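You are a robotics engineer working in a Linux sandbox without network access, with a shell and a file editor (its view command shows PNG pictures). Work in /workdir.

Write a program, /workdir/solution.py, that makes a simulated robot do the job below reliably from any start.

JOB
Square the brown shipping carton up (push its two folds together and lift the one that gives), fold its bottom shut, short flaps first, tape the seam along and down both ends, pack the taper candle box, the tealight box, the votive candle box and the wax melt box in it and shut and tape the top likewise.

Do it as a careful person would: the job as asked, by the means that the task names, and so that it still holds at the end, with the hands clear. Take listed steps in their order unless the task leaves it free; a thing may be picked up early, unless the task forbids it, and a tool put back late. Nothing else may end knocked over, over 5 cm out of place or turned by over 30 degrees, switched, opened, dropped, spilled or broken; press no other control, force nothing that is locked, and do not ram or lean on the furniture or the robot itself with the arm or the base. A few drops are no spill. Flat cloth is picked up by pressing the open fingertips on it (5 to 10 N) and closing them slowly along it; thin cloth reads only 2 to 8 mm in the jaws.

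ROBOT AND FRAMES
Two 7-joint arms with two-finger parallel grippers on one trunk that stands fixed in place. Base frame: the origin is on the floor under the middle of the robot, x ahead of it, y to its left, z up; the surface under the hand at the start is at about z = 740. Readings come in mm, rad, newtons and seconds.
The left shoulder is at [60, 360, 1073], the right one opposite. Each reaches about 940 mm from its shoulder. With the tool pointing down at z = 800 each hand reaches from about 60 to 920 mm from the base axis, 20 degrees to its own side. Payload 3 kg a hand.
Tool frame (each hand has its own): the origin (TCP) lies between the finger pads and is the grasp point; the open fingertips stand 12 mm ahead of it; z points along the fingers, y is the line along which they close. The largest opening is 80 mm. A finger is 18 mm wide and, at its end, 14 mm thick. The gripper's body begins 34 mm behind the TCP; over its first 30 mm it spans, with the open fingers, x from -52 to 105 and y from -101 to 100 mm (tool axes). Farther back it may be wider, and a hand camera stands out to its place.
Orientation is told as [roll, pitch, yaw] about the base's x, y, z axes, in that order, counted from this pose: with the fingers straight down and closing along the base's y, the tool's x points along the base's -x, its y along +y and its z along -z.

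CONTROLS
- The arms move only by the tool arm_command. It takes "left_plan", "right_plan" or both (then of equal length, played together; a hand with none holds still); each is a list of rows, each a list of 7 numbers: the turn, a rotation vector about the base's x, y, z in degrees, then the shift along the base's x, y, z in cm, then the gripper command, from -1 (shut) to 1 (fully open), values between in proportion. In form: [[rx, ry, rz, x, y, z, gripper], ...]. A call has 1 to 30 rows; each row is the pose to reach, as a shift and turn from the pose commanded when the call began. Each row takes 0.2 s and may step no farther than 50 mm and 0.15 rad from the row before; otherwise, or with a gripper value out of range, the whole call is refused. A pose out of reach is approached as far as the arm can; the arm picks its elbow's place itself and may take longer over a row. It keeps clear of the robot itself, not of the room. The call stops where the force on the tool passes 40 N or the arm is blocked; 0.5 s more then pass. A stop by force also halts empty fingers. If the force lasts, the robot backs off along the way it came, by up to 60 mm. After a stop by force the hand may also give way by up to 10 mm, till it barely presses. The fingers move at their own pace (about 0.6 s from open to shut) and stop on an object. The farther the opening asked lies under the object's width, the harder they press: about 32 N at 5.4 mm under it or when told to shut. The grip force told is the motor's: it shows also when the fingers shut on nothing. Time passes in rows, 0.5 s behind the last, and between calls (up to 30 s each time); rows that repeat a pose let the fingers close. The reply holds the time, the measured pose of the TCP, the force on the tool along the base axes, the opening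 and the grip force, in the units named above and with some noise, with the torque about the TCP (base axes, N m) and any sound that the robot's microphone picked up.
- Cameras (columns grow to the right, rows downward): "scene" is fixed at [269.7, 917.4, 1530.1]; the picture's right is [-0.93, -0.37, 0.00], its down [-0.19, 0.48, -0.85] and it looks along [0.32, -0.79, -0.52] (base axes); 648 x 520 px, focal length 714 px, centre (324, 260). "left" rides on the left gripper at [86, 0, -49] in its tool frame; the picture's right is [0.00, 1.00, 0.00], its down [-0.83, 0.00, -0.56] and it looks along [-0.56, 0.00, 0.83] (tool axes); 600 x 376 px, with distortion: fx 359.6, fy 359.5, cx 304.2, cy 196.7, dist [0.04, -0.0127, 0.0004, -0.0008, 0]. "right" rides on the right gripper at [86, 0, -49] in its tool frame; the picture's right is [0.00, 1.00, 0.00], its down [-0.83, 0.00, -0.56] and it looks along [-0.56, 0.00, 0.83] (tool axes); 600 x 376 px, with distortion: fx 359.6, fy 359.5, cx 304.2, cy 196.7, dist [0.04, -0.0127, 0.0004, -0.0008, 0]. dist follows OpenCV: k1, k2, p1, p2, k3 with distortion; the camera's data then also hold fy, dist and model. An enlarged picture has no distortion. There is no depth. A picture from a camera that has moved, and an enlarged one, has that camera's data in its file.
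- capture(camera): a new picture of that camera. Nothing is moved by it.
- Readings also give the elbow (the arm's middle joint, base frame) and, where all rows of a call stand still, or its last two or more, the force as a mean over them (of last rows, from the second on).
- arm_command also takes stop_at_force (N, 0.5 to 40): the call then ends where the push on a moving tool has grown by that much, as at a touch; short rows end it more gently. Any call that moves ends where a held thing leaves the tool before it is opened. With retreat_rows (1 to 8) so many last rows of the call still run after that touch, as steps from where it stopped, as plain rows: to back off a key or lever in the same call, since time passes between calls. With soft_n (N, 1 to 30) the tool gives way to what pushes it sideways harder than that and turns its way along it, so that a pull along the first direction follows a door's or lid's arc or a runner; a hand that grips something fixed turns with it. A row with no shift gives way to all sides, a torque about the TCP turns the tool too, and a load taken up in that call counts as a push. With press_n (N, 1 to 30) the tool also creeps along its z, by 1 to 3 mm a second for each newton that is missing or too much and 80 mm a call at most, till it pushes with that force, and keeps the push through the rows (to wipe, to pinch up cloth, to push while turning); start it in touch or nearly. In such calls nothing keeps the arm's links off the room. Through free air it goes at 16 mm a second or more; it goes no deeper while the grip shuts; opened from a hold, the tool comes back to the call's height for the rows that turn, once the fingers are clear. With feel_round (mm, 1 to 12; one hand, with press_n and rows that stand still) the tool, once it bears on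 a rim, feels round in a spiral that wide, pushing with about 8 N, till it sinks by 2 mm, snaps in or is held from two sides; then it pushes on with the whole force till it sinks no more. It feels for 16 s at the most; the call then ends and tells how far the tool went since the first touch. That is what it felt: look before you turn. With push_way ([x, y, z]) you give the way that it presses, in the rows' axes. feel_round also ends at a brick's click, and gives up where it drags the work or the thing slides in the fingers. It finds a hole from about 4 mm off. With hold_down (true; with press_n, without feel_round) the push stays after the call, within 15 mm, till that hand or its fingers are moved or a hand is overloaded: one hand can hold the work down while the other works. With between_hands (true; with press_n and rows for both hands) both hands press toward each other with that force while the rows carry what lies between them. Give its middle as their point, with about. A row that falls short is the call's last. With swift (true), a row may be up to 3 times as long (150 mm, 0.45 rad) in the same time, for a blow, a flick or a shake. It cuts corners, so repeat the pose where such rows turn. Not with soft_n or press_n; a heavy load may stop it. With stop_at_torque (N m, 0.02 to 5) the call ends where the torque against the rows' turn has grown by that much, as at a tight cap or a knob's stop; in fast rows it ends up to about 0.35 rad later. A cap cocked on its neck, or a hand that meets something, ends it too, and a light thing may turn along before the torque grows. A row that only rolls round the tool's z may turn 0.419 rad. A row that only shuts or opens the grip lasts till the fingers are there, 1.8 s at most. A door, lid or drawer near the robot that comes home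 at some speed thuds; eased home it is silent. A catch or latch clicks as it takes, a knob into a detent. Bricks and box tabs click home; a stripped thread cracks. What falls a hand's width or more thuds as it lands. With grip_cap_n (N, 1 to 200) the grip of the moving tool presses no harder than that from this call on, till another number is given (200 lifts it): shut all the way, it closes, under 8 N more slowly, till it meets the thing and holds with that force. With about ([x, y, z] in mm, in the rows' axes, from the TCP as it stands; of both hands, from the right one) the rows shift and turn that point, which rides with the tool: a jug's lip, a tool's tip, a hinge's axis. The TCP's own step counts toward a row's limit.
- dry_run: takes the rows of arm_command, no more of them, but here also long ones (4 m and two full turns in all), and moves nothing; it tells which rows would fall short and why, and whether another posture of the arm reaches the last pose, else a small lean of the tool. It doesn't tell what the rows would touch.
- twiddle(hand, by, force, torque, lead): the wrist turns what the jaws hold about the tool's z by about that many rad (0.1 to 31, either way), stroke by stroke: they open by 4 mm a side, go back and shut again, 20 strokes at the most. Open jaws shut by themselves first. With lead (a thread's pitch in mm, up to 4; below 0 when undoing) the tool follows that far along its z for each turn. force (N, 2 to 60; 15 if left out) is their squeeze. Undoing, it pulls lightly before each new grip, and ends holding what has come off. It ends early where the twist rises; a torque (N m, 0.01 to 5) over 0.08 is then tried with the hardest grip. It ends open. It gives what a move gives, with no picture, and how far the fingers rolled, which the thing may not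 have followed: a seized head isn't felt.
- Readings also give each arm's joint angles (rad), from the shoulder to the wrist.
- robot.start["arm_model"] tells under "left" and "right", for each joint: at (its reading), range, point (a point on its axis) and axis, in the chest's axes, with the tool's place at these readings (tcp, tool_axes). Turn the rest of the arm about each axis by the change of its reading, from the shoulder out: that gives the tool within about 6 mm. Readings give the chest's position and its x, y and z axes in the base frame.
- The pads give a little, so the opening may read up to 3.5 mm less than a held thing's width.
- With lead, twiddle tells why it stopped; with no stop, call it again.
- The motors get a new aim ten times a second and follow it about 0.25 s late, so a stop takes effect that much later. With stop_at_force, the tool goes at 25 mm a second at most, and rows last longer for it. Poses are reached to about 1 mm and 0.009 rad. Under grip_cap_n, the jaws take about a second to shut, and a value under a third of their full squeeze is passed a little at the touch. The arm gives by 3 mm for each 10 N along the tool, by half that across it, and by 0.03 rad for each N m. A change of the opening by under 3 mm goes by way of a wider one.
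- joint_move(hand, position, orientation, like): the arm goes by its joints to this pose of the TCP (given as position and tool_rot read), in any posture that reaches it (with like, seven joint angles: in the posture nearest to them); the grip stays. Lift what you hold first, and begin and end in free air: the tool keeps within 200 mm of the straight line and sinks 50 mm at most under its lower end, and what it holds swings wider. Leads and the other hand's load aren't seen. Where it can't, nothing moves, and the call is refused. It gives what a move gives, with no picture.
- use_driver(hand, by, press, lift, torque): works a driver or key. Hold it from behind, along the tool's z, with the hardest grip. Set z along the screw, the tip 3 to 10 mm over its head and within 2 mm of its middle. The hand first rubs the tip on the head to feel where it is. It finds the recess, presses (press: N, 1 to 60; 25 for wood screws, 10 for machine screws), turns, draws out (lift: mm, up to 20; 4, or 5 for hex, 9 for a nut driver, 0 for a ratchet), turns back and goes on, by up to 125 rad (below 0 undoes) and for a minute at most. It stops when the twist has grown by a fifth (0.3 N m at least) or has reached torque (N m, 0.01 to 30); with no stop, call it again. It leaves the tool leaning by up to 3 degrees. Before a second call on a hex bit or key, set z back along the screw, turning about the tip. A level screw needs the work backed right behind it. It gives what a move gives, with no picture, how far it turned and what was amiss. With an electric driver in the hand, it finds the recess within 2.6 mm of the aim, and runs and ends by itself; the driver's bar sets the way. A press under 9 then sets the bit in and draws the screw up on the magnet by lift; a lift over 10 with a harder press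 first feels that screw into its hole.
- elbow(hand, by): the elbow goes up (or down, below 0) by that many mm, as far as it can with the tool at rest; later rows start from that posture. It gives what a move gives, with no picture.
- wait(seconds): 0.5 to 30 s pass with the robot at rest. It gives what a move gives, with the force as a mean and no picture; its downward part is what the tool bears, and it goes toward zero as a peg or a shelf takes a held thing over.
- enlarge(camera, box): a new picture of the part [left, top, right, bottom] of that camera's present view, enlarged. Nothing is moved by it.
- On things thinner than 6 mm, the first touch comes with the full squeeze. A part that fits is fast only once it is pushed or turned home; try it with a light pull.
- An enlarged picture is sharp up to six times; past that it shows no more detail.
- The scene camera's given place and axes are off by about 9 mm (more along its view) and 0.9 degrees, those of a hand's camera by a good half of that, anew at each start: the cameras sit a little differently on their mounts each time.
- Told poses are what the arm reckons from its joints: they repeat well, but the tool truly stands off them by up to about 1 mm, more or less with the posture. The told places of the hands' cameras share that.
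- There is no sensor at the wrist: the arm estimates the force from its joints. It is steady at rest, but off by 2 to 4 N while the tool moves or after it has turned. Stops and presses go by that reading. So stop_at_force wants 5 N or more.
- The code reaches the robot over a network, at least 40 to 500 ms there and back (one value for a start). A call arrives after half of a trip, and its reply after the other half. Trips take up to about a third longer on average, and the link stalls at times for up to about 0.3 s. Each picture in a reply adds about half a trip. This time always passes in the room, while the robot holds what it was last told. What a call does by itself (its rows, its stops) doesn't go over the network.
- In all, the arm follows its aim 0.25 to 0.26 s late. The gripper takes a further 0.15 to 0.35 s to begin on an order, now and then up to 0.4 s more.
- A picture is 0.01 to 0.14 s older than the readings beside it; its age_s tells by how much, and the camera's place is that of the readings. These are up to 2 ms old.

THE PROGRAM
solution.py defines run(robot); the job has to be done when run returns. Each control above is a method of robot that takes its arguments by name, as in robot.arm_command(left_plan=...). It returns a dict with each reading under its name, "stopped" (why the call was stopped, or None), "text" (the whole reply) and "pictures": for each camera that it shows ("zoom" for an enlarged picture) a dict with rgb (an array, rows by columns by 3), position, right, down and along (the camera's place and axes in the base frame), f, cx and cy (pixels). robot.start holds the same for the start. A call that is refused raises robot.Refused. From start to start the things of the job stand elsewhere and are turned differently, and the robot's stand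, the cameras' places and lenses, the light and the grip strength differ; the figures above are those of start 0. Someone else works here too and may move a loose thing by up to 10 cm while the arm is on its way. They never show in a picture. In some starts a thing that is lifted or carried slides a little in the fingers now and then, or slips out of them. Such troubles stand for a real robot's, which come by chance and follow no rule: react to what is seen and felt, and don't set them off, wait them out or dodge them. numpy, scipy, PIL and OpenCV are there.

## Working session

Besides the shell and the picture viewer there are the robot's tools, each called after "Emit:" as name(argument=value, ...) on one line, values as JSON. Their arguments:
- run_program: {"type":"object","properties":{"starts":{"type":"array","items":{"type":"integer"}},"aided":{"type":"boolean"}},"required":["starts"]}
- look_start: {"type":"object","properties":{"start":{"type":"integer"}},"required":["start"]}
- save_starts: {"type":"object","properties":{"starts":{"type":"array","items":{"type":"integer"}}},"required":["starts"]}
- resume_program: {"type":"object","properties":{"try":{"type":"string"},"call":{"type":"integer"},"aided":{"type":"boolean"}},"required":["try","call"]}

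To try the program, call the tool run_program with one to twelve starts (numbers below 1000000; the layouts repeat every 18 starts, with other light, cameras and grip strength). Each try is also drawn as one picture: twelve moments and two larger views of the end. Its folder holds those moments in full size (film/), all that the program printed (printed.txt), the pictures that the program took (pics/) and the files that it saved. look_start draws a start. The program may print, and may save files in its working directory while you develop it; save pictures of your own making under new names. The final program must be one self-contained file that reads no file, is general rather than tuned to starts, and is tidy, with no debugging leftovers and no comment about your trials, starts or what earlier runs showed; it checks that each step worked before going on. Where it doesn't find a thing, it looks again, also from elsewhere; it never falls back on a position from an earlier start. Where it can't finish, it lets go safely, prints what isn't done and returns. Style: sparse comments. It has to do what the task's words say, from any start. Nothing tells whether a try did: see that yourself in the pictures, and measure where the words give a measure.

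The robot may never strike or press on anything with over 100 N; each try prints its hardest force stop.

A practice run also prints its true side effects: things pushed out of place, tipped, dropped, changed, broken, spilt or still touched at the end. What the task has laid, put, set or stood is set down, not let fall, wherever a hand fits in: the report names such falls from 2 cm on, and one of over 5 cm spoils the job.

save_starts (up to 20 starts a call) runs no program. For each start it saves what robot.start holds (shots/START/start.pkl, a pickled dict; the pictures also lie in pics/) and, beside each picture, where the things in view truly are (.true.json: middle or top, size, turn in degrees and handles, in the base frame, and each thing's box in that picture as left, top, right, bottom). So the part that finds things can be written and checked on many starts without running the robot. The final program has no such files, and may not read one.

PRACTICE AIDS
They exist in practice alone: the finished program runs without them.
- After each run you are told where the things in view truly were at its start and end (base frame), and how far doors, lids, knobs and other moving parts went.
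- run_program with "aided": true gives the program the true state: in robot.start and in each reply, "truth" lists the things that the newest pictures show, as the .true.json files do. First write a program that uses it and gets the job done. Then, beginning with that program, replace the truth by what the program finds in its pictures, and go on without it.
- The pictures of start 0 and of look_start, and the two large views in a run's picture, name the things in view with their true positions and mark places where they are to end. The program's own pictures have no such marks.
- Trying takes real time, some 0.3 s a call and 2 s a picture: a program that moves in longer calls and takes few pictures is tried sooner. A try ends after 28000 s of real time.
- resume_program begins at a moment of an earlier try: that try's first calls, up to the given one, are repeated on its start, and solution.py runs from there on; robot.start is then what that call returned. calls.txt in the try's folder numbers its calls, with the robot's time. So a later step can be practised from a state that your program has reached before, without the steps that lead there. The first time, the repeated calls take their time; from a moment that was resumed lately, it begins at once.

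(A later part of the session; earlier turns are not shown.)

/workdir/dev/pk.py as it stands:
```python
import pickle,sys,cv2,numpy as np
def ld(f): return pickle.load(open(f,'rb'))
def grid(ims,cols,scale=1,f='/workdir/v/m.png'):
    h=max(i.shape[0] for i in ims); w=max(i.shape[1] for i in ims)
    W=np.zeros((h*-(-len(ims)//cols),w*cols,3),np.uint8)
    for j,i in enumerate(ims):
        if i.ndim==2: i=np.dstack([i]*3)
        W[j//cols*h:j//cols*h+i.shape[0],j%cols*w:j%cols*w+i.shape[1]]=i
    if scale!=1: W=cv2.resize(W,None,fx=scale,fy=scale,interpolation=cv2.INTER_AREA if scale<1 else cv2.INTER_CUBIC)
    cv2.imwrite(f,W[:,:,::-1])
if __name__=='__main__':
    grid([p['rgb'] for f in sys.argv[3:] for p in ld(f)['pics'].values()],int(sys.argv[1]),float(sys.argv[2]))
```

Emit:
run_program(starts=[4,13,14,16], aided=true)

```text
start 4: the program ran to its end; ended at 633 s after 327 calls; force stops 0; side effects: none; picture: runs/060_start4/film.png
truly, at the start (base frame, mm): brown shipping carton middle [530.0, 105.0, 742.0], turned -90.0 degrees; taper candle box middle [564.0, -319.0, 753.0], turned 118.0 degrees; brown shipping carton inside top [485.0, 105.0, 828.0], turned -90.0 degrees; tealight box middle [818.0, -17.0, 757.0], turned 93.0 degrees; votive candle box middle [725.0, -66.0, 761.0], turned -173.0 degrees; wax melt box middle [702.0, -293.0, 754.0], turned 58.0 degrees; brown shipping carton left wall middle [530.0, 140.0, 749.0], turned to 2.0 degrees (shut 90.0, open 0.0); brown shipping carton left bottom flap middle [440.0, 140.0, 749.0], turned to 0.0 degrees (shut 90.0, open 0.0); brown shipping carton front bottom flap middle [436.0, 105.0, 742.0], turned to 0.0 degrees (shut 90.0, open 0.0); brown shipping carton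 left top flap middle [620.0, 140.0, 749.0], turned to 0.0 degrees (shut 90.0, open 0.0); brown shipping carton front top flap middle [624.0, 105.0, 742.0], turned to 0.0 degrees (shut 90.0, open 0.0); brown shipping carton back wall middle [530.0, -65.0, 752.0], turned to 178.0 degrees (shut 90.0, open 0.0); brown shipping carton back bottom flap middle [436.0, -65.0, 752.0], turned to 0.0 degrees (shut 90.0, open 0.0); red tape gun middle [754.0, 271.0, 769.0], turned -80.0 degrees; brown shipping carton back top flap middle [624.0, -65.0, 752.0], turned to 0.0 degrees (shut 90.0, open 0.0); brown shipping carton right top flap middle [620.0, -100.0, 745.0], turned to -0.0 degrees (shut 90.0, open 0.0)
truly, at the end (base frame, mm): brown shipping carton middle [458.0, 108.0, 792.0], turned 19.0 degrees; taper candle box middle [564.0, -319.0, 753.0], turned 118.0 degrees; brown shipping carton inside top [487.0, 27.0, 748.0], turned 19.0 degrees; tealight box middle [818.0, -165.0, 757.0], turned 92.0 degrees; votive candle box middle [725.0, -66.0, 761.0], turned -173.0 degrees; wax melt box middle [702.0, -293.0, 754.0], turned 58.0 degrees; brown shipping carton front top flap middle [458.0, 108.0, 886.0], turned to 0.4 degrees (shut 90.0, open 0.0); brown shipping carton back top flap middle [518.0, -54.0, 886.0], turned to 1.2 degrees (shut 90.0, open 0.0); brown shipping carton left top flap middle [373.0, -14.0, 882.0], turned to 0.0 degrees (shut 90.0, open 0.0); brown shipping carton right top flap middle [603.0, 67.0, 882.0], turned to 0.0 degrees (shut 90.0, open 0.0); brown shipping carton back wall middle [518.0, -55.0, 792.0], turned to 90.8 degrees (shut 90.0, open 0.0); brown shipping carton front bottom flap middle [473.0, 68.0, 742.0], turned to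 90.1 degrees (shut 90.0, open 0.0); brown shipping carton left wall middle [373.0, -14.0, 792.0], turned to 89.2 degrees (shut 90.0, open 0.0); brown shipping carton right wall middle [603.0, 67.0, 792.0], turned to 89.2 degrees (shut 90.0, open 0.0); brown shipping carton left bottom flap middle [414.0, 1.0, 745.0], turned to 89.8 degrees (shut 90.0, open 0.0); brown shipping carton right bottom flap middle [563.0, 53.0, 745.0], turned to 89.8 degrees (shut 90.0, open 0.0)
truly, parts that move: brown shipping carton left wall turns from 90 (shut) to 0 (open) degrees: 2 at the start, 2 to 133.4 on the way, 89.2 at the end; brown shipping carton left bottom flap turns from 90 (shut) to 0 (open) degrees: 0 at the start, 0 to 120.1 on the way, 89.8 at the end; brown shipping carton front bottom flap turns from 90 (shut) to 0 (open) degrees: 0 at the start, -1.5 to 90.3 on the way, 90.1 at the end; brown shipping carton left top flap turns from 90 (shut) to 0 (open) degrees: 0 at the start, 0 to 0 on the way, 0 at the end; brown shipping carton front top flap turns from 90 (shut) to 0 (open) degrees: 0 at the start, -0.4 to 1.3 on the way, 0.4 at the end; brown shipping carton back wall turns from 90 (shut) to 0 (open) degrees: 178 at the start, 46.6 to 178 on the way, 90.8 at the end; brown shipping carton back bottom flap turns from 90 (shut) to 0 (open) degrees: 0 at the start, -3.3 to 90.3 on the way, 90 at the end; brown shipping carton back top flap turns from 90 (shut) to 0 (open) degrees: 0 at the start, 0 to 6.4 on the way, 1.2 at the end
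Turning it over: an arm was stopped or could not reach.
Turning it over: an arm was stopped or could not reach.
halted at call 327

start 13: the program ran to its end; ended at 792 s after 378 calls; force stops 1, the hardest at 40 N; side effects: none; picture: runs/060_start13/film.png
truly, at the start (base frame, mm): brown shipping carton middle [630.0, 55.0, 742.0], turned -90.0 degrees; taper candle box middle [682.0, -387.0, 753.0], turned -109.0 degrees; brown shipping carton inside top [585.0, 55.0, 828.0], turned -90.0 degrees; tealight box middle [867.0, -99.0, 757.0], turned 54.0 degrees; votive candle box middle [907.0, -242.0, 761.0], turned 7.0 degrees; wax melt box middle [516.0, -333.0, 754.0], turned 159.0 degrees; brown shipping carton left wall middle [630.0, 90.0, 749.0], turned to 2.0 degrees (shut 90.0, open 0.0); brown shipping carton left top flap middle [720.0, 90.0, 749.0], turned to 0.0 degrees (shut 90.0, open 0.0); brown shipping carton left bottom flap middle [540.0, 90.0, 749.0], turned to 0.0 degrees (shut 90.0, open 0.0); brown shipping carton front top flap middle [724.0, 55.0, 742.0], turned to 0.0 degrees (shut 90.0, open 0.0); brown shipping carton front bottom flap middle [536.0, 55.0, 742.0], turned to 0.0 degrees (shut 90.0, open 0.0); brown shipping carton right bottom flap middle [540.0, -150.0, 745.0], turned to -0.0 degrees (shut 90.0, open 0.0); red tape gun middle [854.0, 221.0, 769.0], turned -80.0 degrees; brown shipping carton back bottom flap middle [536.0, -115.0, 752.0], turned to 0.0 degrees (shut 90.0, open 0.0); brown shipping carton back wall middle [630.0, -115.0, 752.0], turned to 178.0 degrees (shut 90.0, open 0.0); brown shipping carton back top flap middle [724.0, -115.0, 752.0], turned to 0.0 degrees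 (shut 90.0, open 0.0)
truly, at the end (base frame, mm): brown shipping carton middle [497.0, 144.0, 792.0], turned 24.0 degrees; taper candle box middle [682.0, -387.0, 753.0], turned -109.0 degrees; tealight box middle [867.0, -99.0, 757.0], turned 54.0 degrees; votive candle box middle [867.0, -241.0, 761.0], turned 7.0 degrees; wax melt box middle [516.0, -333.0, 754.0], turned 159.0 degrees; brown shipping carton front top flap middle [497.0, 144.0, 886.0], turned to 0.2 degrees (shut 90.0, open 0.0); brown shipping carton back wall middle [573.0, -12.0, 792.0], turned to 91.6 degrees (shut 90.0, open 0.0); brown shipping carton back top flap middle [573.0, -11.0, 886.0], turned to 1.4 degrees (shut 90.0, open 0.0); brown shipping carton right top flap middle [646.0, 116.0, 882.0], turned to -0.0 degrees (shut 90.0, open 0.0); brown shipping carton back bottom flap middle [555.0, 27.0, 742.0], turned to 90.0 degrees (shut 90.0, open 0.0)
truly, parts that move: brown shipping carton left wall turns from 90 (shut) to 0 (open) degrees: 2 at the start, 2 to 134.8 on the way, 88.4 at the end; brown shipping carton left top flap turns from 90 (shut) to 0 (open) degrees: 0 at the start, 0 to 0.3 on the way, 0.3 at the end; brown shipping carton left bottom flap turns from 90 (shut) to 0 (open) degrees: 0 at the start, 0 to 119.2 on the way, 89.8 at the end; brown shipping carton front top flap turns from 90 (shut) to 0 (open) degrees: 0 at the start, -0.7 to 2 on the way, 0.2 at the end; brown shipping carton front bottom flap turns from 90 (shut) to 0 (open) degrees: 0 at the start, -1.5 to 90.3 on the way, 90.1 at the end; brown shipping carton right bottom flap turns from 90 (shut) to 0 (open) degrees: -0 at the start, -0 to 121.7 on the way, 89.8 at the end; brown shipping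 carton back bottom flap turns from 90 (shut) to 0 (open) degrees: 0 at the start, -3.1 to 90.3 on the way, 90 at the end; brown shipping carton back wall turns from 90 (shut) to 0 (open) degrees: 178 at the start, 45.2 to 178 on the way, 91.6 at the end
Bringing the boxes within reach: the tealight box is out of reach.
Squaring the carton: an arm was stopped or could not reach.
halted at call 378

start 14: the program ran to its end; ended at 1148 s after 595 calls; force stops 0; side effects: none; picture: runs/060_start14/film.png
truly, at the start (base frame, mm): brown shipping carton middle [592.0, 82.0, 742.0], turned -82.0 degrees; taper candle box middle [506.0, -334.0, 753.0], turned -123.0 degrees; brown shipping carton inside top [548.0, 76.0, 828.0], turned -82.0 degrees; tealight box middle [885.0, -47.0, 757.0], turned -78.0 degrees; votive candle box middle [652.0, -313.0, 761.0], turned 19.0 degrees; wax melt box middle [739.0, -420.0, 754.0], turned -95.0 degrees; brown shipping carton left bottom flap middle [498.0, 104.0, 749.0], turned to 0.0 degrees (shut 90.0, open 0.0); brown shipping carton left wall middle [587.0, 116.0, 749.0], turned to 2.0 degrees (shut 90.0, open 0.0); brown shipping carton front bottom flap middle [499.0, 69.0, 742.0], turned to 0.0 degrees (shut 90.0, open 0.0); brown shipping carton left top flap middle [676.0, 128.0, 749.0], turned to 0.0 degrees (shut 90.0, open 0.0); brown shipping carton front top flap middle [685.0, 94.0, 742.0], turned to 0.0 degrees (shut 90.0, open 0.0); brown shipping carton right bottom flap middle [530.0, -134.0, 745.0], turned to -0.0 degrees (shut 90.0, open 0.0); brown shipping carton right wall middle [619.0, -122.0, 745.0], turned to 2.0 degrees (shut 90.0, open 0.0); brown shipping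 carton back bottom flap middle [522.0, -99.0, 752.0], turned to 0.0 degrees (shut 90.0, open 0.0); brown shipping carton back wall middle [615.0, -87.0, 752.0], turned to 178.0 degrees (shut 90.0, open 0.0); brown shipping carton right top flap middle [708.0, -110.0, 745.0], turned to -0.0 degrees (shut 90.0, open 0.0)
truly, at the end (base frame, mm): brown shipping carton middle [476.0, 116.0, 792.0], turned 21.0 degrees; brown shipping carton back top flap middle [525.0, -5.0, 843.0], turned to 90.3 degrees (shut 90.0, open 0.0); brown shipping carton back wall middle [540.0, -46.0, 792.0], turned to 90.7 degrees (shut 90.0, open 0.0); brown shipping carton left top flap middle [435.0, 8.0, 839.0], turned to 90.0 degrees (shut 90.0, open 0.0); brown shipping carton left wall middle [394.0, -8.0, 792.0], turned to 89.3 degrees (shut 90.0, open 0.0); brown shipping carton right top flap middle [582.0, 63.0, 839.0], turned to 90.0 degrees (shut 90.0, open 0.0); brown shipping carton front top flap middle [492.0, 76.0, 843.0], turned to 90.2 degrees (shut 90.0, open 0.0)
truly, parts that move: brown shipping carton left bottom flap turns from 90 (shut) to 0 (open) degrees: 0 at the start, 0 to 119.4 on the way, 89.7 at the end; brown shipping carton left wall turns from 90 (shut) to 0 (open) degrees: 2 at the start, 2 to 133.7 on the way, 89.3 at the end; brown shipping carton front bottom flap turns from 90 (shut) to 0 (open) degrees: 0 at the start, -1.5 to 90.3 on the way, 90 at the end; brown shipping carton left top flap turns from 90 (shut) to 0 (open) degrees: 0 at the start, 0 to 103.9 on the way, 90 at the end; brown shipping carton front top flap turns from 90 (shut) to 0 (open) degrees: 0 at the start, -0.4 to 90.3 on the way, 90.2 at the end; brown shipping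 carton right bottom flap turns from 90 (shut) to 0 (open) degrees: -0 at the start, -0 to 121.6 on the way, 89.8 at the end; brown shipping carton right wall turns from 90 (shut) to 0 (open) degrees: 2 at the start, 2 to 89.9 on the way, 89.3 at the end; brown shipping carton back bottom flap turns from 90 (shut) to 0 (open) degrees: 0 at the start, -3 to 90.3 on the way, 90 at the end

start 16: the program ran to its end; ended at 1288 s after 639 calls; force stops 0; side effects: none; picture: runs/060_start16/film.png
truly, at the start (base frame, mm): brown shipping carton middle [597.0, 77.0, 742.0], turned -95.0 degrees; taper candle box middle [578.0, -400.0, 753.0], turned -30.0 degrees; brown shipping carton inside top [553.0, 81.0, 829.0], turned -95.0 degrees; tealight box middle [852.0, 4.0, 757.0], turned 147.0 degrees; votive candle box middle [852.0, -287.0, 761.0], turned 111.0 degrees; wax melt box middle [784.0, -430.0, 754.0], turned -23.0 degrees; brown shipping carton right wall middle [580.0, -128.0, 745.0], turned to 2.0 degrees (shut 90.0, open 0.0); brown shipping carton right bottom flap middle [491.0, -120.0, 745.0], turned to -0.0 degrees (shut 90.0, open 0.0); brown shipping carton back wall middle [583.0, -92.0, 752.0], turned to 178.0 degrees (shut 90.0, open 0.0); brown shipping carton back bottom flap middle [490.0, -85.0, 752.0], turned to 0.0 degrees (shut 90.0, open 0.0); brown shipping carton right top flap middle [670.0, -135.0, 745.0], turned to -0.0 degrees (shut 90.0, open 0.0); brown shipping carton back top flap middle [677.0, -100.0, 752.0], turned to 0.0 degrees (shut 90.0, open 0.0); brown shipping carton left wall middle [600.0, 112.0, 749.0], turned to 2.0 degrees (shut 90.0, open 0.0); brown shipping carton left bottom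 flap middle [510.0, 119.0, 749.0], turned to 0.0 degrees (shut 90.0, open 0.0); brown shipping carton left top flap middle [689.0, 105.0, 749.0], turned to 0.0 degrees (shut 90.0, open 0.0); brown shipping carton front bottom flap middle [503.0, 85.0, 742.0], turned to -0.0 degrees (shut 90.0, open 0.0)
truly, at the end (base frame, mm): brown shipping carton middle [472.0, 116.0, 792.0], turned 20.0 degrees; brown shipping carton back top flap middle [518.0, -6.0, 843.0], turned to 90.3 degrees (shut 90.0, open 0.0); brown shipping carton back wall middle [533.0, -47.0, 792.0], turned to 90.7 degrees (shut 90.0, open 0.0); brown shipping carton left top flap middle [428.0, 8.0, 839.0], turned to 90.0 degrees (shut 90.0, open 0.0); brown shipping carton right top flap middle [576.0, 61.0, 839.0], turned to 90.0 degrees (shut 90.0, open 0.0); brown shipping carton left wall middle [388.0, -7.0, 792.0], turned to 89.3 degrees (shut 90.0, open 0.0); brown shipping carton front top flap middle [487.0, 75.0, 843.0], turned to 90.2 degrees (shut 90.0, open 0.0)
truly, parts that move: brown shipping carton right wall turns from 90 (shut) to 0 (open) degrees: 2 at the start, 2 to 89.9 on the way, 89.3 at the end; brown shipping carton right bottom flap turns from 90 (shut) to 0 (open) degrees: -0 at the start, -0 to 120 on the way, 89.7 at the end; brown shipping carton back wall turns from 90 (shut) to 0 (open) degrees: 178 at the start, 45 to 178 on the way, 90.7 at the end; brown shipping carton back bottom flap turns from 90 (shut) to 0 (open) degrees: 0 at the start, -2.9 to 90.3 on the way, 90 at the end; brown shipping carton right top flap turns from 90 (shut) to 0 (open) degrees: -0 at the start, -0 to 110 on the way, 90 at the end; brown shipping carton back top flap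 turns from 90 (shut) to 0 (open) degrees: 0 at the start, -1.8 to 90.3 on the way, 90.3 at the end; brown shipping carton left wall turns from 90 (shut) to 0 (open) degrees: 2 at the start, 2 to 135 on the way, 89.3 at the end; brown shipping carton left bottom flap turns from 90 (shut) to 0 (open) degrees: 0 at the start, 0 to 119.8 on the way, 89.7 at the end
Packing the votive candle box: the votive candle box was moved.
```

```bash
cd /workdir; SKIP=' press \| C \[\|held_gun\|grip [0-9]\|== fold\|heard: rip[, rip]*$' W=240 ./d 060
```

```text
-- 060_start13
0 == finding the things t 0
19 survey 440 -584 [-2.2 -3.5 -7.3 0 -0 -1 ] [-0.3 0.6 0.3 0.3 0.1 -0.5] [683 -388 -109] [868 -98 -125] [909 -242 -172] [517 -335 -22] [869 188 -80]
19 == bringing the boxes within reach t 25
24 found tealight box [867.6 -100.2 -125.5] [0.6 -1.2] 0.5
24 == slide t 58
24 FAILED Failed('the tealight box is out of reach') ['gather:1389', 'within_reach:1380', 'slide:1363']
29 == bringing the boxes within reach t 73
35 found votive candle box [907.8 -243.3 -172.1] [0.8 -1.3] 0.9
35 == slide t 90
54 found votive candle box [867.9 -242.6 -172 ] [0.9 -1.6] 1.0
54 == squaring the carton t 127
92 !! stopped in row 3 (left hand): the force on the tool passed its limit at 40 N (the readings are from after the stop); the commanded pose is now the mea
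92 FAILED Failed('an arm was stopped or could not reach') ['square:987']
100 == squaring the carton t 205
144 == standing it bottom up t 300
236 == tape t 501
244 found tape gun [869.1 187.5 -79.6] [-0.7 0.8] 0.4
290 !! heard: snap
314 == taped t 670
314 tape_cover #############################################
323 tape_cover ###########
326 tape_cover ###########
326 == turning it over t 694
371 == packing the taper candle box t 776
375 found taper candle box [681.5 -387.7 -108.7] [-0.5 -0.7] 0.3
378 FAILED Failed('the taper candle box was moved') ['pack:1424', 'confirm:847']
-- 060_start14
0 == finding the things t 0
19 survey 392 -532 [-2.9 -2.5 7 0.1 0.6 0 ] [-1.3 3.5 1.1 0.4 0.4 -0.2] [506 -334 -123] [885 -46 -78] [652 -312 -161] [738 -419 -95] [862 264 -72]
19 == bringing the boxes within reach t 22
24 found tealight box [885.5 -45.8 -78.1] [0.5 1.2] -0.1
24 == slide t 57
44 found tealight box [784.1 -45.4 -78.1] [0.1 1.6] -0.1
44 == squaring the carton t 94
93 == standing it bottom up t 188
191 == tape t 378
201 found tape gun [861.8 263.6 -71.9] [0.4 0.4] 0.1
247 !! heard: snap
273 == taped t 538
273 tape_cover #############################################
282 tape_cover ###########
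285 tape_cover ###########
285 == turning it over t 558
333 == packing the taper candle box t 635
341 found taper candle box [506.3 -334.2 -122.7] [0.3 -0.2] 0.3
357 set_down [-0.2 -0.4 -4 ]
362 == packing the tealight box t 685
372 found tealight box [784 -45.2 -78.2] [-0 1.8] -0.2
385 set_down [0.2 -0.5 0.5]
389 == packing the votive candle box t 736
398 found votive candle box [652.5 -311.8 -160.3] [0.5 1.2] 0.7
411 set_down [-1 0 -0.2]
416 == packing the wax melt box t 788
426 found wax melt box [738.4 -419.2 -94.5] [-0.6 0.8] 0.5
440 set_down [-0.3 -0.5 0.4]
496 == tape t 961
505 found tape gun [862.5 262.8 -71.6] [0.1 0.6] 0.4
551 !! heard: snap
577 == taped t 1120
577 tape_cover #############################################
586 tape_cover ###########
589 tape_cover ###########
589 == taking the hands away t 1139
-- 060_start16
0 == finding the things t 0
17 survey 392 -534 [-3 -5.7 5.5 0.2 -0.2 0.1] [-1.7 1.8 -4.1 0.2 -0.4 -0 ] [579 -400 -30] [853 5 -33] [853 -287 -69] [785 -431 -23] [820 238 -80]
17 == bringing the boxes within reach t 22
22 found tealight box [852.7 4.7 -33.4] [0.7 0.7] -0.4
22 == slide t 56
42 found tealight box [801.5 -66.7 -33.2] [0.5 0.3] -0.2
42 == squaring the carton t 94
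91 == standing it bottom up t 191
186 == tape t 391
195 found tape gun [820.7 237.5 -79.9] [0.9 0.8] 0.1
241 !! heard: snap
268 == taped t 558
268 tape_cover #############################################
277 tape_cover ###########
280 tape_cover ###########
280 == turning it over t 579
329 == packing the taper candle box t 664
338 found taper candle box [578.8 -399.4 -29.9] [0.8 0.6] 0.1
353 set_down [-0.1 0.6 -3.2]
358 == packing the tealight box t 720
369 found tealight box [801.5 -66.8 -33.2] [0.5 0.2] -0.2
382 set_down [0.1 0.6 1 ]
386 == packing the votive candle box t 777
397 found votive candle box [853 -286.7 -69.1] [1 0.3] -0.1
400 FAILED Failed('the votive candle box was moved') ['pack:1424', 'confirm:847']
407 == packing the votive candle box t 815
420 found votive candle box [919.3 -227 -68.2] [1.3 -0 ] -0.2
420 == slide t 836
440 found votive candle box [838.9 -226.9 -68.2] [0.9 0.1] -0.2
454 set_down [-0.5 -0.3 0 ]
459 == packing the wax melt box t 915
469 found wax melt box [784.9 -430.4 -22.9] [0.9 -0.4] 0.1
483 set_down [-1.2 0.4 1.2]
541 == tape t 1092
550 found tape gun [823.1 237.5 -80.1] [1.3 0.7] -0.1
596 !! heard: snap
621 == taped t 1258
621 tape_cover #############################################
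630 tape_cover ###########
633 tape_cover ###########
633 == taking the hands away t 1279
-- 060_start4
0 == finding the things t 0
17 survey 340 -536 [-2.3 1.1 3.6 -0.3 0.1 0.4] [-4.3 1.6 -8.4 0.2 -0.2 -0.5] [564 -320 -62] [818 -17 -87] [725 -66 7] [702 -294 -122] [770 237 -80]
17 == bringing the boxes within reach t 21
22 found tealight box [817.8 -16.9 -86.9] [-0.2 0.1] 0.1
22 == slide t 56
42 found tealight box [818 -165.3 -87.9] [-0 -0.3] 0.1
42 == squaring the carton t 94
92 == standing it bottom up t 190
187 == tape t 381
196 found tape gun [770.8 236.7 -80 ] [1 -0] -0.0
242 !! heard: snap
267 == taped t 542
267 tape_cover #############################################
276 tape_cover ###########
279 tape_cover ###########
279 == turning it over t 562
318 !! left SHORT: row 1 (row 1: joint 5, 6 at its end ; short by 3.0 mm and 0.035 rad)
318 FAILED Failed('an arm was stopped or could not reach') ['turn_over:1279']
321 !! left SHORT: row 1 (row 1: joint 5, 6 at its end ; short by 32.0 mm and 0.0 rad)
323 !! left SHORT: row 1 (row 1: joint 5, 6 at its end ; short by 29.0 mm and 0.0 rad)
323 == turning it over t 630
324 !! left SHORT: row 1 (row 1: joint 5, 6 at its end ; short by 27.0 mm and 0.0 rad)
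324 FAILED Failed('an arm was stopped or could not reach') ['turn_over:1253', 'posture:827', 'see_carton:814', 'look_at:683', 'travel:295']
325 !! left SHORT: row 1 (row 1: joint 5, 6 at its end ; short by 24.0 mm and 0.0 rad)
326 !! left SHORT: row 1 (row 1: joint 5, 6 at its end ; short by 23.0 mm and 0.0 rad)
326 == turning it over t 632
327 !! left SHORT: row 1 (row 1: joint 5, 6 at its end ; short by 22.0 mm and 0.0 rad)
327 FAILED Failed('an arm was stopped or could not reach') ['turn_over:1253', 'posture:827', 'see_carton:814', 'look_at:683', 'travel:295']
```

View /workdir/runs/060_start14/film.png

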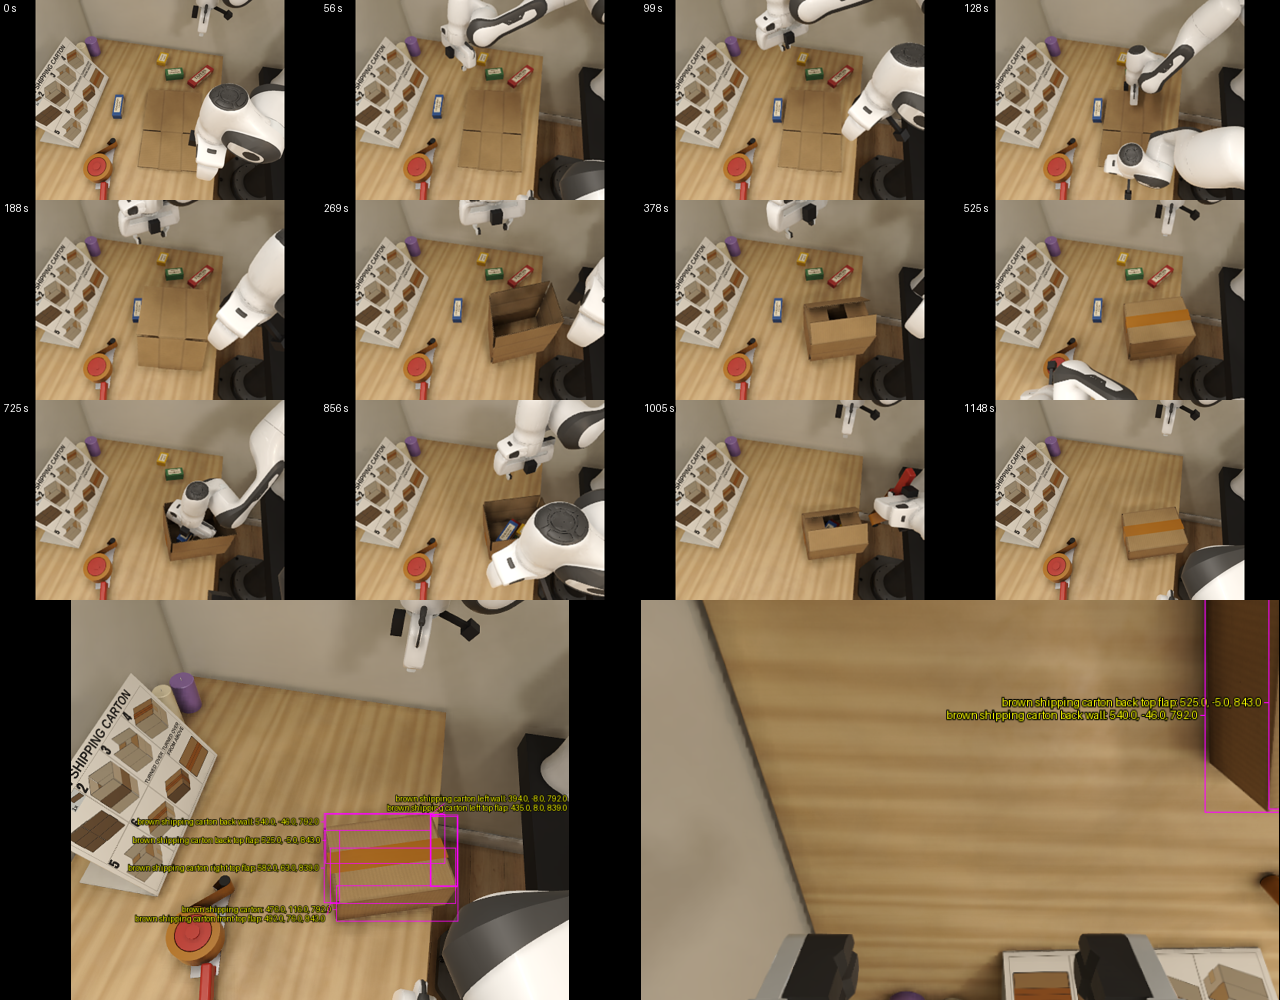

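```bash
cd /workdir; cp -r src /workdir/dev/src060
cat > lg <<'E'
#!/bin/bash
# lg run start from to [hand]
awk -v a=$3 -v b=$4 -v h="${5:-lr}" '$1>=a && $1<=b && index(h,$2) {k=$2$3$4$5; if(k!=p[$2])print; p[$2]=k}' /workdir/runs/$1_start$2/log.txt | sed 's/\.0,/,/g; s/\.0\]/]/g; s/, / /g' | cut -d']' -f1-${F:-6}
E
chmod +x lg; ./d 060_start13 | awk '$1>=54 && $1<=236' | cut -c1-90; F=3 ./lg 060 13 78 135; ./lg 060 4 290 322 l; ./lg 060 14 296 330 l | awk 'NR<4||NR>12';  python3 dev/pk.py 2 1 runs/060_start13/look_378*.pkl runs/060_start14/look_44[3-6]*in_c*.pkl
```

```text
54 found votive candle box [867.9 -242.6 -172 ] [0.9 -1.6] 1.0
54 == squaring the carton t 127
59 C [630 54 -90 2 0 0 0 0] 0.75 err [-0.5 -0.6 0.3 0 ]
70 press 5 6.0
75 press 5 4.1
83 press 7 4.8
91 press 14 5.5
92 !! stopped in row 3 (left hand): the force on the tool passed its limit at 40 N (the re
92 FAILED Failed('an arm was stopped or could not reach') ['square:987']
100 == squaring the carton t 205
109 C [628 78 -90 28 0 0 0 0] 0.76 err [-0.1 -0.5 0.3 -0.2]
119 press 5 4.9
126 press 3 3.0
132 press 14 7.1
144 C [628 66 -89 66 0 0 0 0] 0.75 err [-0.1 1.1 0.8 -0.2]
144 == standing it bottom up t 300
157 press 4 5.1
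166 C [528 118 182 64 0 0 0 0] 0.80 err [0.8 -1.6 360.1 -0.2]
178 grip 3.1 43.9
192 C [528 61 29 80 -0 0 -0 -0] 0.76 err [-0.1 -1.4 0.5 -0.6]
192 == folding and taping the bottom t 393
192 == fold_short_flaps t 393
206 C [529 62 25 87 -1 64 -2 66] 0.79 err [0.1 -0.7 0.9 -0.5]
206 == fold_long_flap t 424
224 C [539 61 23 87 -2 88 42 85] 0.78 err [0.2 -0.5 0.9 -0.7]
224 == fold_long_flap t 474
236 C [534 67 24 89 44 85 36 86] 0.77 err [-0 -0.2 0.7 -0.6]
236 == tape t 501
78 l [629 192 752] [-0 -0.08 -1.57] [3.1 2.6 4.7
78 r [630 -206 766] [0.1 -0 0] [-2.5 -1 -0.1
79 l [629 185 753] [0 -0.08 -1.57] [2.7 3.9 2.6
79 r [630 -198 766] [0.1 -0 0] [-3.3 -1.1 -0.5
80 l [629 184 752] [-0 -0.08 -1.57] [3.1 5.4 2.6
81 r [631 -197 766] [0.1 -0 0] [-1.2 -6.5 0.3
84 r [631 -195 796] [0.1 -0 0] [-2.6 -8.4 0.3
85 r [631 -187 819] [0.1 -0 0] [-2.2 -5.9 -0.7
86 l [629 184 753] [-0 -0.12 -1.57] [0.9 8.9 6.2
86 r [631 -177 841] [0.1 -0 0] [-2.6 -6.9 -0.8
87 l [629 204 755] [0 -0.48 -1.56] [1.6 0.4 3.8
87 r [630 -33 928] [0.03 0 0] [-1.9 -3 2.2
88 l [629 206 755] [0 -0.48 -1.57] [4.5 0.2 5
88 r [630 -27 928] [0.02 -0 0] [-2.4 -4.5 3.4
89 l [629 207 755] [0 -0.48 -1.57] [4.1 1.6 3.1
89 r [630 -26 928] [0.03 -0 0] [-3.4 -5.3 8.4
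90 r [630 -25 928] [0.03 -0 0.01] [-4.6 -3.8 12.5
91 r [630 -26 928] [0.03 -0 0.01] [-4.7 -4.2 13.4
92 l [628 220 755] [0 -0.47 -1.57] [3.6 3.2 -0.7
92 r [630 -26 927] [0.03 -0 0.01] [-1.6 -1.1 0.3
93 r [630 -26 1027] [0.03 -0 0.01] [-2.4 0.3 -1.1
94 r [630 -26 1020] [0.02 0 0.01] [-2.2 -1.5 0.2
95 l [628 220 1020] [0 -0.47 -1.57] [2.8 2.1 0
96 l [628 220 1080] [0 -0.47 -1.57] [3 3.4 -0.7
96 r [630 -26 1080] [0.02 0 0.01] [-3.5 -0.4 0.7
97 l [582 290 1086] [0 -0.33 -1.08] [3 2.6 0
97 r [599 -107 1086] [0.01 -0 0.01] [-1.2 0 0
98 l [537 361 1092] [0 -0.18 -0.6] [2.4 2.3 -1.7
98 r [569 -188 1092] [0 0 -0] [-3.4 0.2 -1
99 l [491 432 1098] [-0 -0.04 -0.12] [-0.5 -0.1 -0.2
99 r [538 -270 1098] [0 -0 0] [-1.9 -0.1 0.4
100 l [480 449 1100] [0 -0 0] [0 -0.2 -1.3
100 r [530 -290 1100] [0 0 -0] [-0.4 -0.6 -0.5
101 l [476 373 1096] [0 -0.01 -0.13] [-0.2 1.5 -1.2
101 r [582 -266 1096] [0 -0.01 0.5] [-2 -0.1 0.6
102 l [472 296 1092] [-0 -0.03 -0.25] [0.1 1.6 -1.6
102 r [634 -242 1092] [0 -0.03 1] [-1.1 -0.3 2.2
103 l [468 220 1087] [0 -0.04 -0.38] [1.2 0.3 0.1
103 r [686 -219 1088] [0 -0.05 1.49] [-1.5 1.5 0.9
104 l [468 221 1087] [0 -0.04 -0.38] [-0.9 1.3 0.9
104 r [686 -218 1087] [0 -0.05 1.49] [-1.5 0.9 -0.9
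105 l [464 144 1083] [0.01 -0.06 -0.51] [0.9 1.9 0.7
105 r [737 -194 1084] [0 -0.06 1.99] [-3.2 3 1.2
106 l [461 88 1079] [-0 -0.07 -0.61] [1.1 1.3 0.5
106 r [777 -177 1078] [0 -0.07 2.36] [-1.2 2.4 0.2
107 r [777 -177 1079] [0 -0.07 2.35] [-0.4 2.7 0.5
110 l [628 218 805] [-0 -0 -1.56] [3.5 1.9 1.7
110 r [629 -163 891] [0.1 0 0] [-2.1 -0.9 1
111 l [627 218 804] [-0 -0 -1.56] [3.4 2.3 -0.8
114 l [628 218 755] [-0 -0 -1.56] [2.6 2.6 -0.2
114 r [630 -163 841] [0.1 0 0] [-3.8 0.2 1.5
116 l [628 218 753] [-0 -0 -1.56] [2 2.1 -0.6
117 l [628 218 752] [-0 -0 -1.56] [1.4 3.3 2.4
120 l [628 218 755] [-0 0 -1.57] [2.2 2.2 1.6
121 l [628 215 753] [-0 -0.12 -1.57] [2.3 2.5 0
121 r [629 -162 841] [0.1 0 0] [-2.6 -0.9 0.9
123 l [627 208 753] [-0 -0.12 -1.57] [2 4.6 0.9
123 r [629 -155 841] [0.1 0 0] [-2.5 -0.5 1
124 l [628 208 753] [-0 -0.12 -1.57] [2.5 2.2 1.9
124 r [630 -154 841] [0.1 0 0] [-2.3 -1 0.7
125 l [627 208 753] [-0 -0.12 -1.57] [3.5 5 0.3
125 r [629 -154 841] [0.1 0 0] [-2.4 -3.7 1.3
126 l [628 208 753] [-0 -0.12 -1.57] [3.5 7.6 1.5
126 r [629 -153 842] [0.1 0 0] [-1.4 -3.8 2.6
127 l [628 230 755] [0 -0.48 -1.57] [2.5 3.8 -0.7
127 r [629 -11 927] [0.03 -0 0.01] [-2.6 -3.7 0
128 l [627 232 755] [-0 -0.48 -1.57] [3.7 4.4 -0.8
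128 r [629 -5 928] [0.02 -0 0] [-1.8 -3.1 3.9
130 r [629 -4 928] [0.03 -0 0.01] [-5.2 -5.2 11.2
131 r [629 -5 927] [0.04 -0.01 0.01] [-4.1 -3.6 13.1
132 r [629 -4 927] [0.04 -0 0.01] [-6.6 -4.3 15.3
133 l [626 420 1013] [-0 -0.17 -1.56] [1.3 1.7 1.9
133 r [629 -3 927] [0.04 -0 0.01] [-3.2 -1.9 14.3
134 l [626 420 1012] [-0 -0.17 -1.56] [2.5 1.2 0.9
134 r [628 106 880] [0.02 -0 0.01] [-2 -1.3 1.6
291 l [441 162 1042] [0 -0.52 -1.23] [-4.3 1.7 -1.6] [0.72 -0.49 -0.32 2.74 0.45 0.54 -1.18] [18 431 1389] 79.9
292 l [440 162 1042] [0 -0.52 -1.23] [-4.2 1.8 -1.4] [0.72 -0.49 -0.32 2.74 0.45 0.54 -1.17] [18 431 1389] 79.9
295 l [446 143 865] [0 -1.08 -1.23] [-4.6 2.8 -2] [2.04 -0.72 -1.81 2.6 1.96 0.32 -3.15] [233 523 1297] 79.9
296 l [447 144 865] [0 -1.08 -1.23] [-4.7 2.4 -2] [2.05 -0.72 -1.81 2.6 1.95 0.32 -3.15] [234 522 1297] 79.9
297 l [454 125 865] [0 -1.08 -1.23] [-5.1 3.5 -0.2] [2.13 -0.71 -1.85 2.56 2.02 0.33 -3.18] [246 506 1298] 79.9
299 l [454 124 865] [0 -1.08 -1.23] [-6.2 10.5 -0.3] [2.14 -0.71 -1.85 2.56 2.03 0.33 -3.18] [247 505 1298] 79.9
301 l [455 121 980] [-1.56 0.21 0.34] [-1.8 9.6 -0.9] [1.74 -1.2 -1.6 2.67 1.75 0.33 -1.39] [192 637 1185] 79.9
302 l [454 124 829] [0 1.22 1.92] [-1.4 8.3 1.9] [2.05 -1.16 -1.92 2.48 1.99 0.2 -0.39] [269 590 1173] 79.9
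304 l [454 123 828] [0 1.22 1.92] [-1.3 7.5 1.2] [2.06 -1.16 -1.93 2.48 1.99 0.2 -0.39] [269 590 1173] 79.9
305 l [454 124 827] [0 1.22 1.91] [-1.6 6.8 0.8] [2.06 -1.16 -1.93 2.48 1.98 0.2 -0.38] [269 590 1172] 79.9
306 l [454 124 826] [0 1.22 1.91] [-1.7 6.5 0.8] [2.06 -1.16 -1.93 2.48 1.98 0.2 -0.39] [270 590 1172] 79.9
307 l [454 124 825] [0 1.22 1.92] [-0.9 6.5 0.9] [2.06 -1.16 -1.94 2.48 1.99 0.21 -0.39] [270 590 1172] 79.9
308 l [454 123 823] [0 1.22 1.92] [-0.8 6.2 1.9] [2.07 -1.16 -1.94 2.48 1.99 0.21 -0.39] [271 589 1171] 79.9
309 l [454 124 822] [0 1.22 1.91] [-2.3 6.5 2.3] [2.06 -1.17 -1.94 2.47 1.98 0.21 -0.39] [271 590 1170] 79.9
310 l [454 124 821] [0 1.22 1.91] [-2.6 7.5 1.6] [2.07 -1.17 -1.95 2.47 1.98 0.21 -0.39] [272 589 1169] 79.9
311 l [454 124 820] [0 1.22 1.91] [-1.9 7.6 1.8] [2.07 -1.17 -1.95 2.47 1.98 0.21 -0.39] [272 589 1169] 79.9
312 l [454 124 819] [0 1.22 1.91] [-2.1 8.1 2.3] [2.07 -1.17 -1.95 2.47 1.98 0.21 -0.39] [272 589 1169] 79.9
313 l [454 123 819] [-0.01 1.22 1.9] [-1.5 7.7 1.9] [2.07 -1.16 -1.96 2.47 1.98 0.22 -0.4] [273 588 1170] 79.9
314 l [454 124 817] [-0.01 1.22 1.9] [-1 7.3 2.3] [2.08 -1.16 -1.96 2.47 1.98 0.22 -0.4] [273 588 1169] 79.9
316 l [447 143 818] [0 1.22 1.92] [2.2 -3 1.5] [1.99 -1.2 -1.94 2.51 1.89 0.18 -0.35] [254 608 1161] 79.9
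317 l [423 209 1010] [-0 0.7 1.91] [2 -2.2 -0.1] [1.72 -0.86 -1.26 2.42 2.56 -0.57 -0.44] [170 570 1298] 79.9
318 l [423 210 1014] [-0.04 0.66 1.83] [0 -2.2 0.6] [1.7 -0.71 -1.33 2.35 2.85 -0.57 -0.8] [164 539 1325] 79.9
320 l [422 209 1018] [-0.04 0.66 1.84] [0.1 -3.3 0.7] [1.69 -0.7 -1.31 2.35 2.86 -0.57 -0.79] [161 538 1327] 79.9
321 l [423 209 1018] [-0.03 0.66 1.84] [-0.2 -2.6 0.6] [1.69 -0.71 -1.31 2.35 2.86 -0.57 -0.79] [161 538 1327] 79.9
322 l [422 209 1020] [-0.03 0.66 1.84] [-0.2 -2.2 1.8] [1.69 -0.7 -1.31 2.35 2.86 -0.58 -0.79] [161 538 1327] 79.9
297 l [452 171 1042] [0 -0.52 -1.21] [0.3 1.6 -0.6] [0.64 -0.45 -0.26 2.72 0.52 0.56 -1.24] [19 417 1392] 80.0
301 l [458 153 865] [-0 -1.08 -1.21] [-0.2 3.2 -0.4] [1.27 0.28 -1 2.68 2.06 1.12 -2.71] [165 256 1364] 80.0
302 l [458 153 864] [-0.01 -1.08 -1.21] [0.6 3.1 -0.5] [1.27 0.28 -1 2.68 2.06 1.12 -2.71] [165 256 1364] 80.0
317 l [465 136 822] [0.01 1.22 1.94] [-6 16.1 -0.5] [1.12 0.55 -0.82 2.62 2.23 1.44 0.36] [207 196 1314] 80.0
318 l [465 135 820] [0.02 1.22 1.94] [-6.8 17.6 0.6] [1.12 0.55 -0.82 2.62 2.24 1.44 0.36] [208 195 1313] 80.0
320 l [465 135 819] [0.02 1.22 1.94] [-5.6 18.7 0.2] [1.11 0.56 -0.82 2.62 2.24 1.44 0.36] [209 194 1312] 80.0
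321 l [465 136 818] [0.02 1.22 1.94] [-5.6 18 1.8] [1.11 0.56 -0.81 2.62 2.24 1.45 0.36] [209 194 1311] 80.0
322 l [465 135 817] [0.02 1.22 1.94] [-5.7 18.7 0.7] [1.11 0.56 -0.81 2.62 2.24 1.45 0.36] [210 193 1310] 80.0
323 l [465 136 816] [0.01 1.22 1.93] [-4.9 17.8 -0.3] [1.11 0.56 -0.81 2.62 2.24 1.45 0.35] [211 192 1309] 80.0
325 l [459 151 817] [0.01 1.22 1.93] [0.4 2.3 1] [1.08 0.56 -0.82 2.64 2.21 1.48 0.33] [215 199 1311] 80.0
327 l [434 219 1010] [0 0.7 1.93] [-1.7 5.1 -0.7] [0.71 -0.55 -0.48 2.86 0.76 0.48 1.54] [8 455 1381] 80.0
328 l [428 234 1080] [0 -0 0.87] [-1.6 3.3 -2.1] [0.55 -0.5 -0.2 2.54 -0.11 1.1 1.29] [-1 417 1389] 80.0
329 l [357 176 1124] [-0 -0.05 -0.23] [-0.1 5.3 -0.3] [0.85 -0.72 -0.24 2.58 -0.19 1.22 0.5] [-22 484 1364] 80.0
330 l [332 156 1140] [0 -0.06 -0.61] [-0.4 4.5 -2.2] [0.96 -0.77 -0.25 2.58 -0.2 1.26 0.22] [-17 505 1355] 80.0
```

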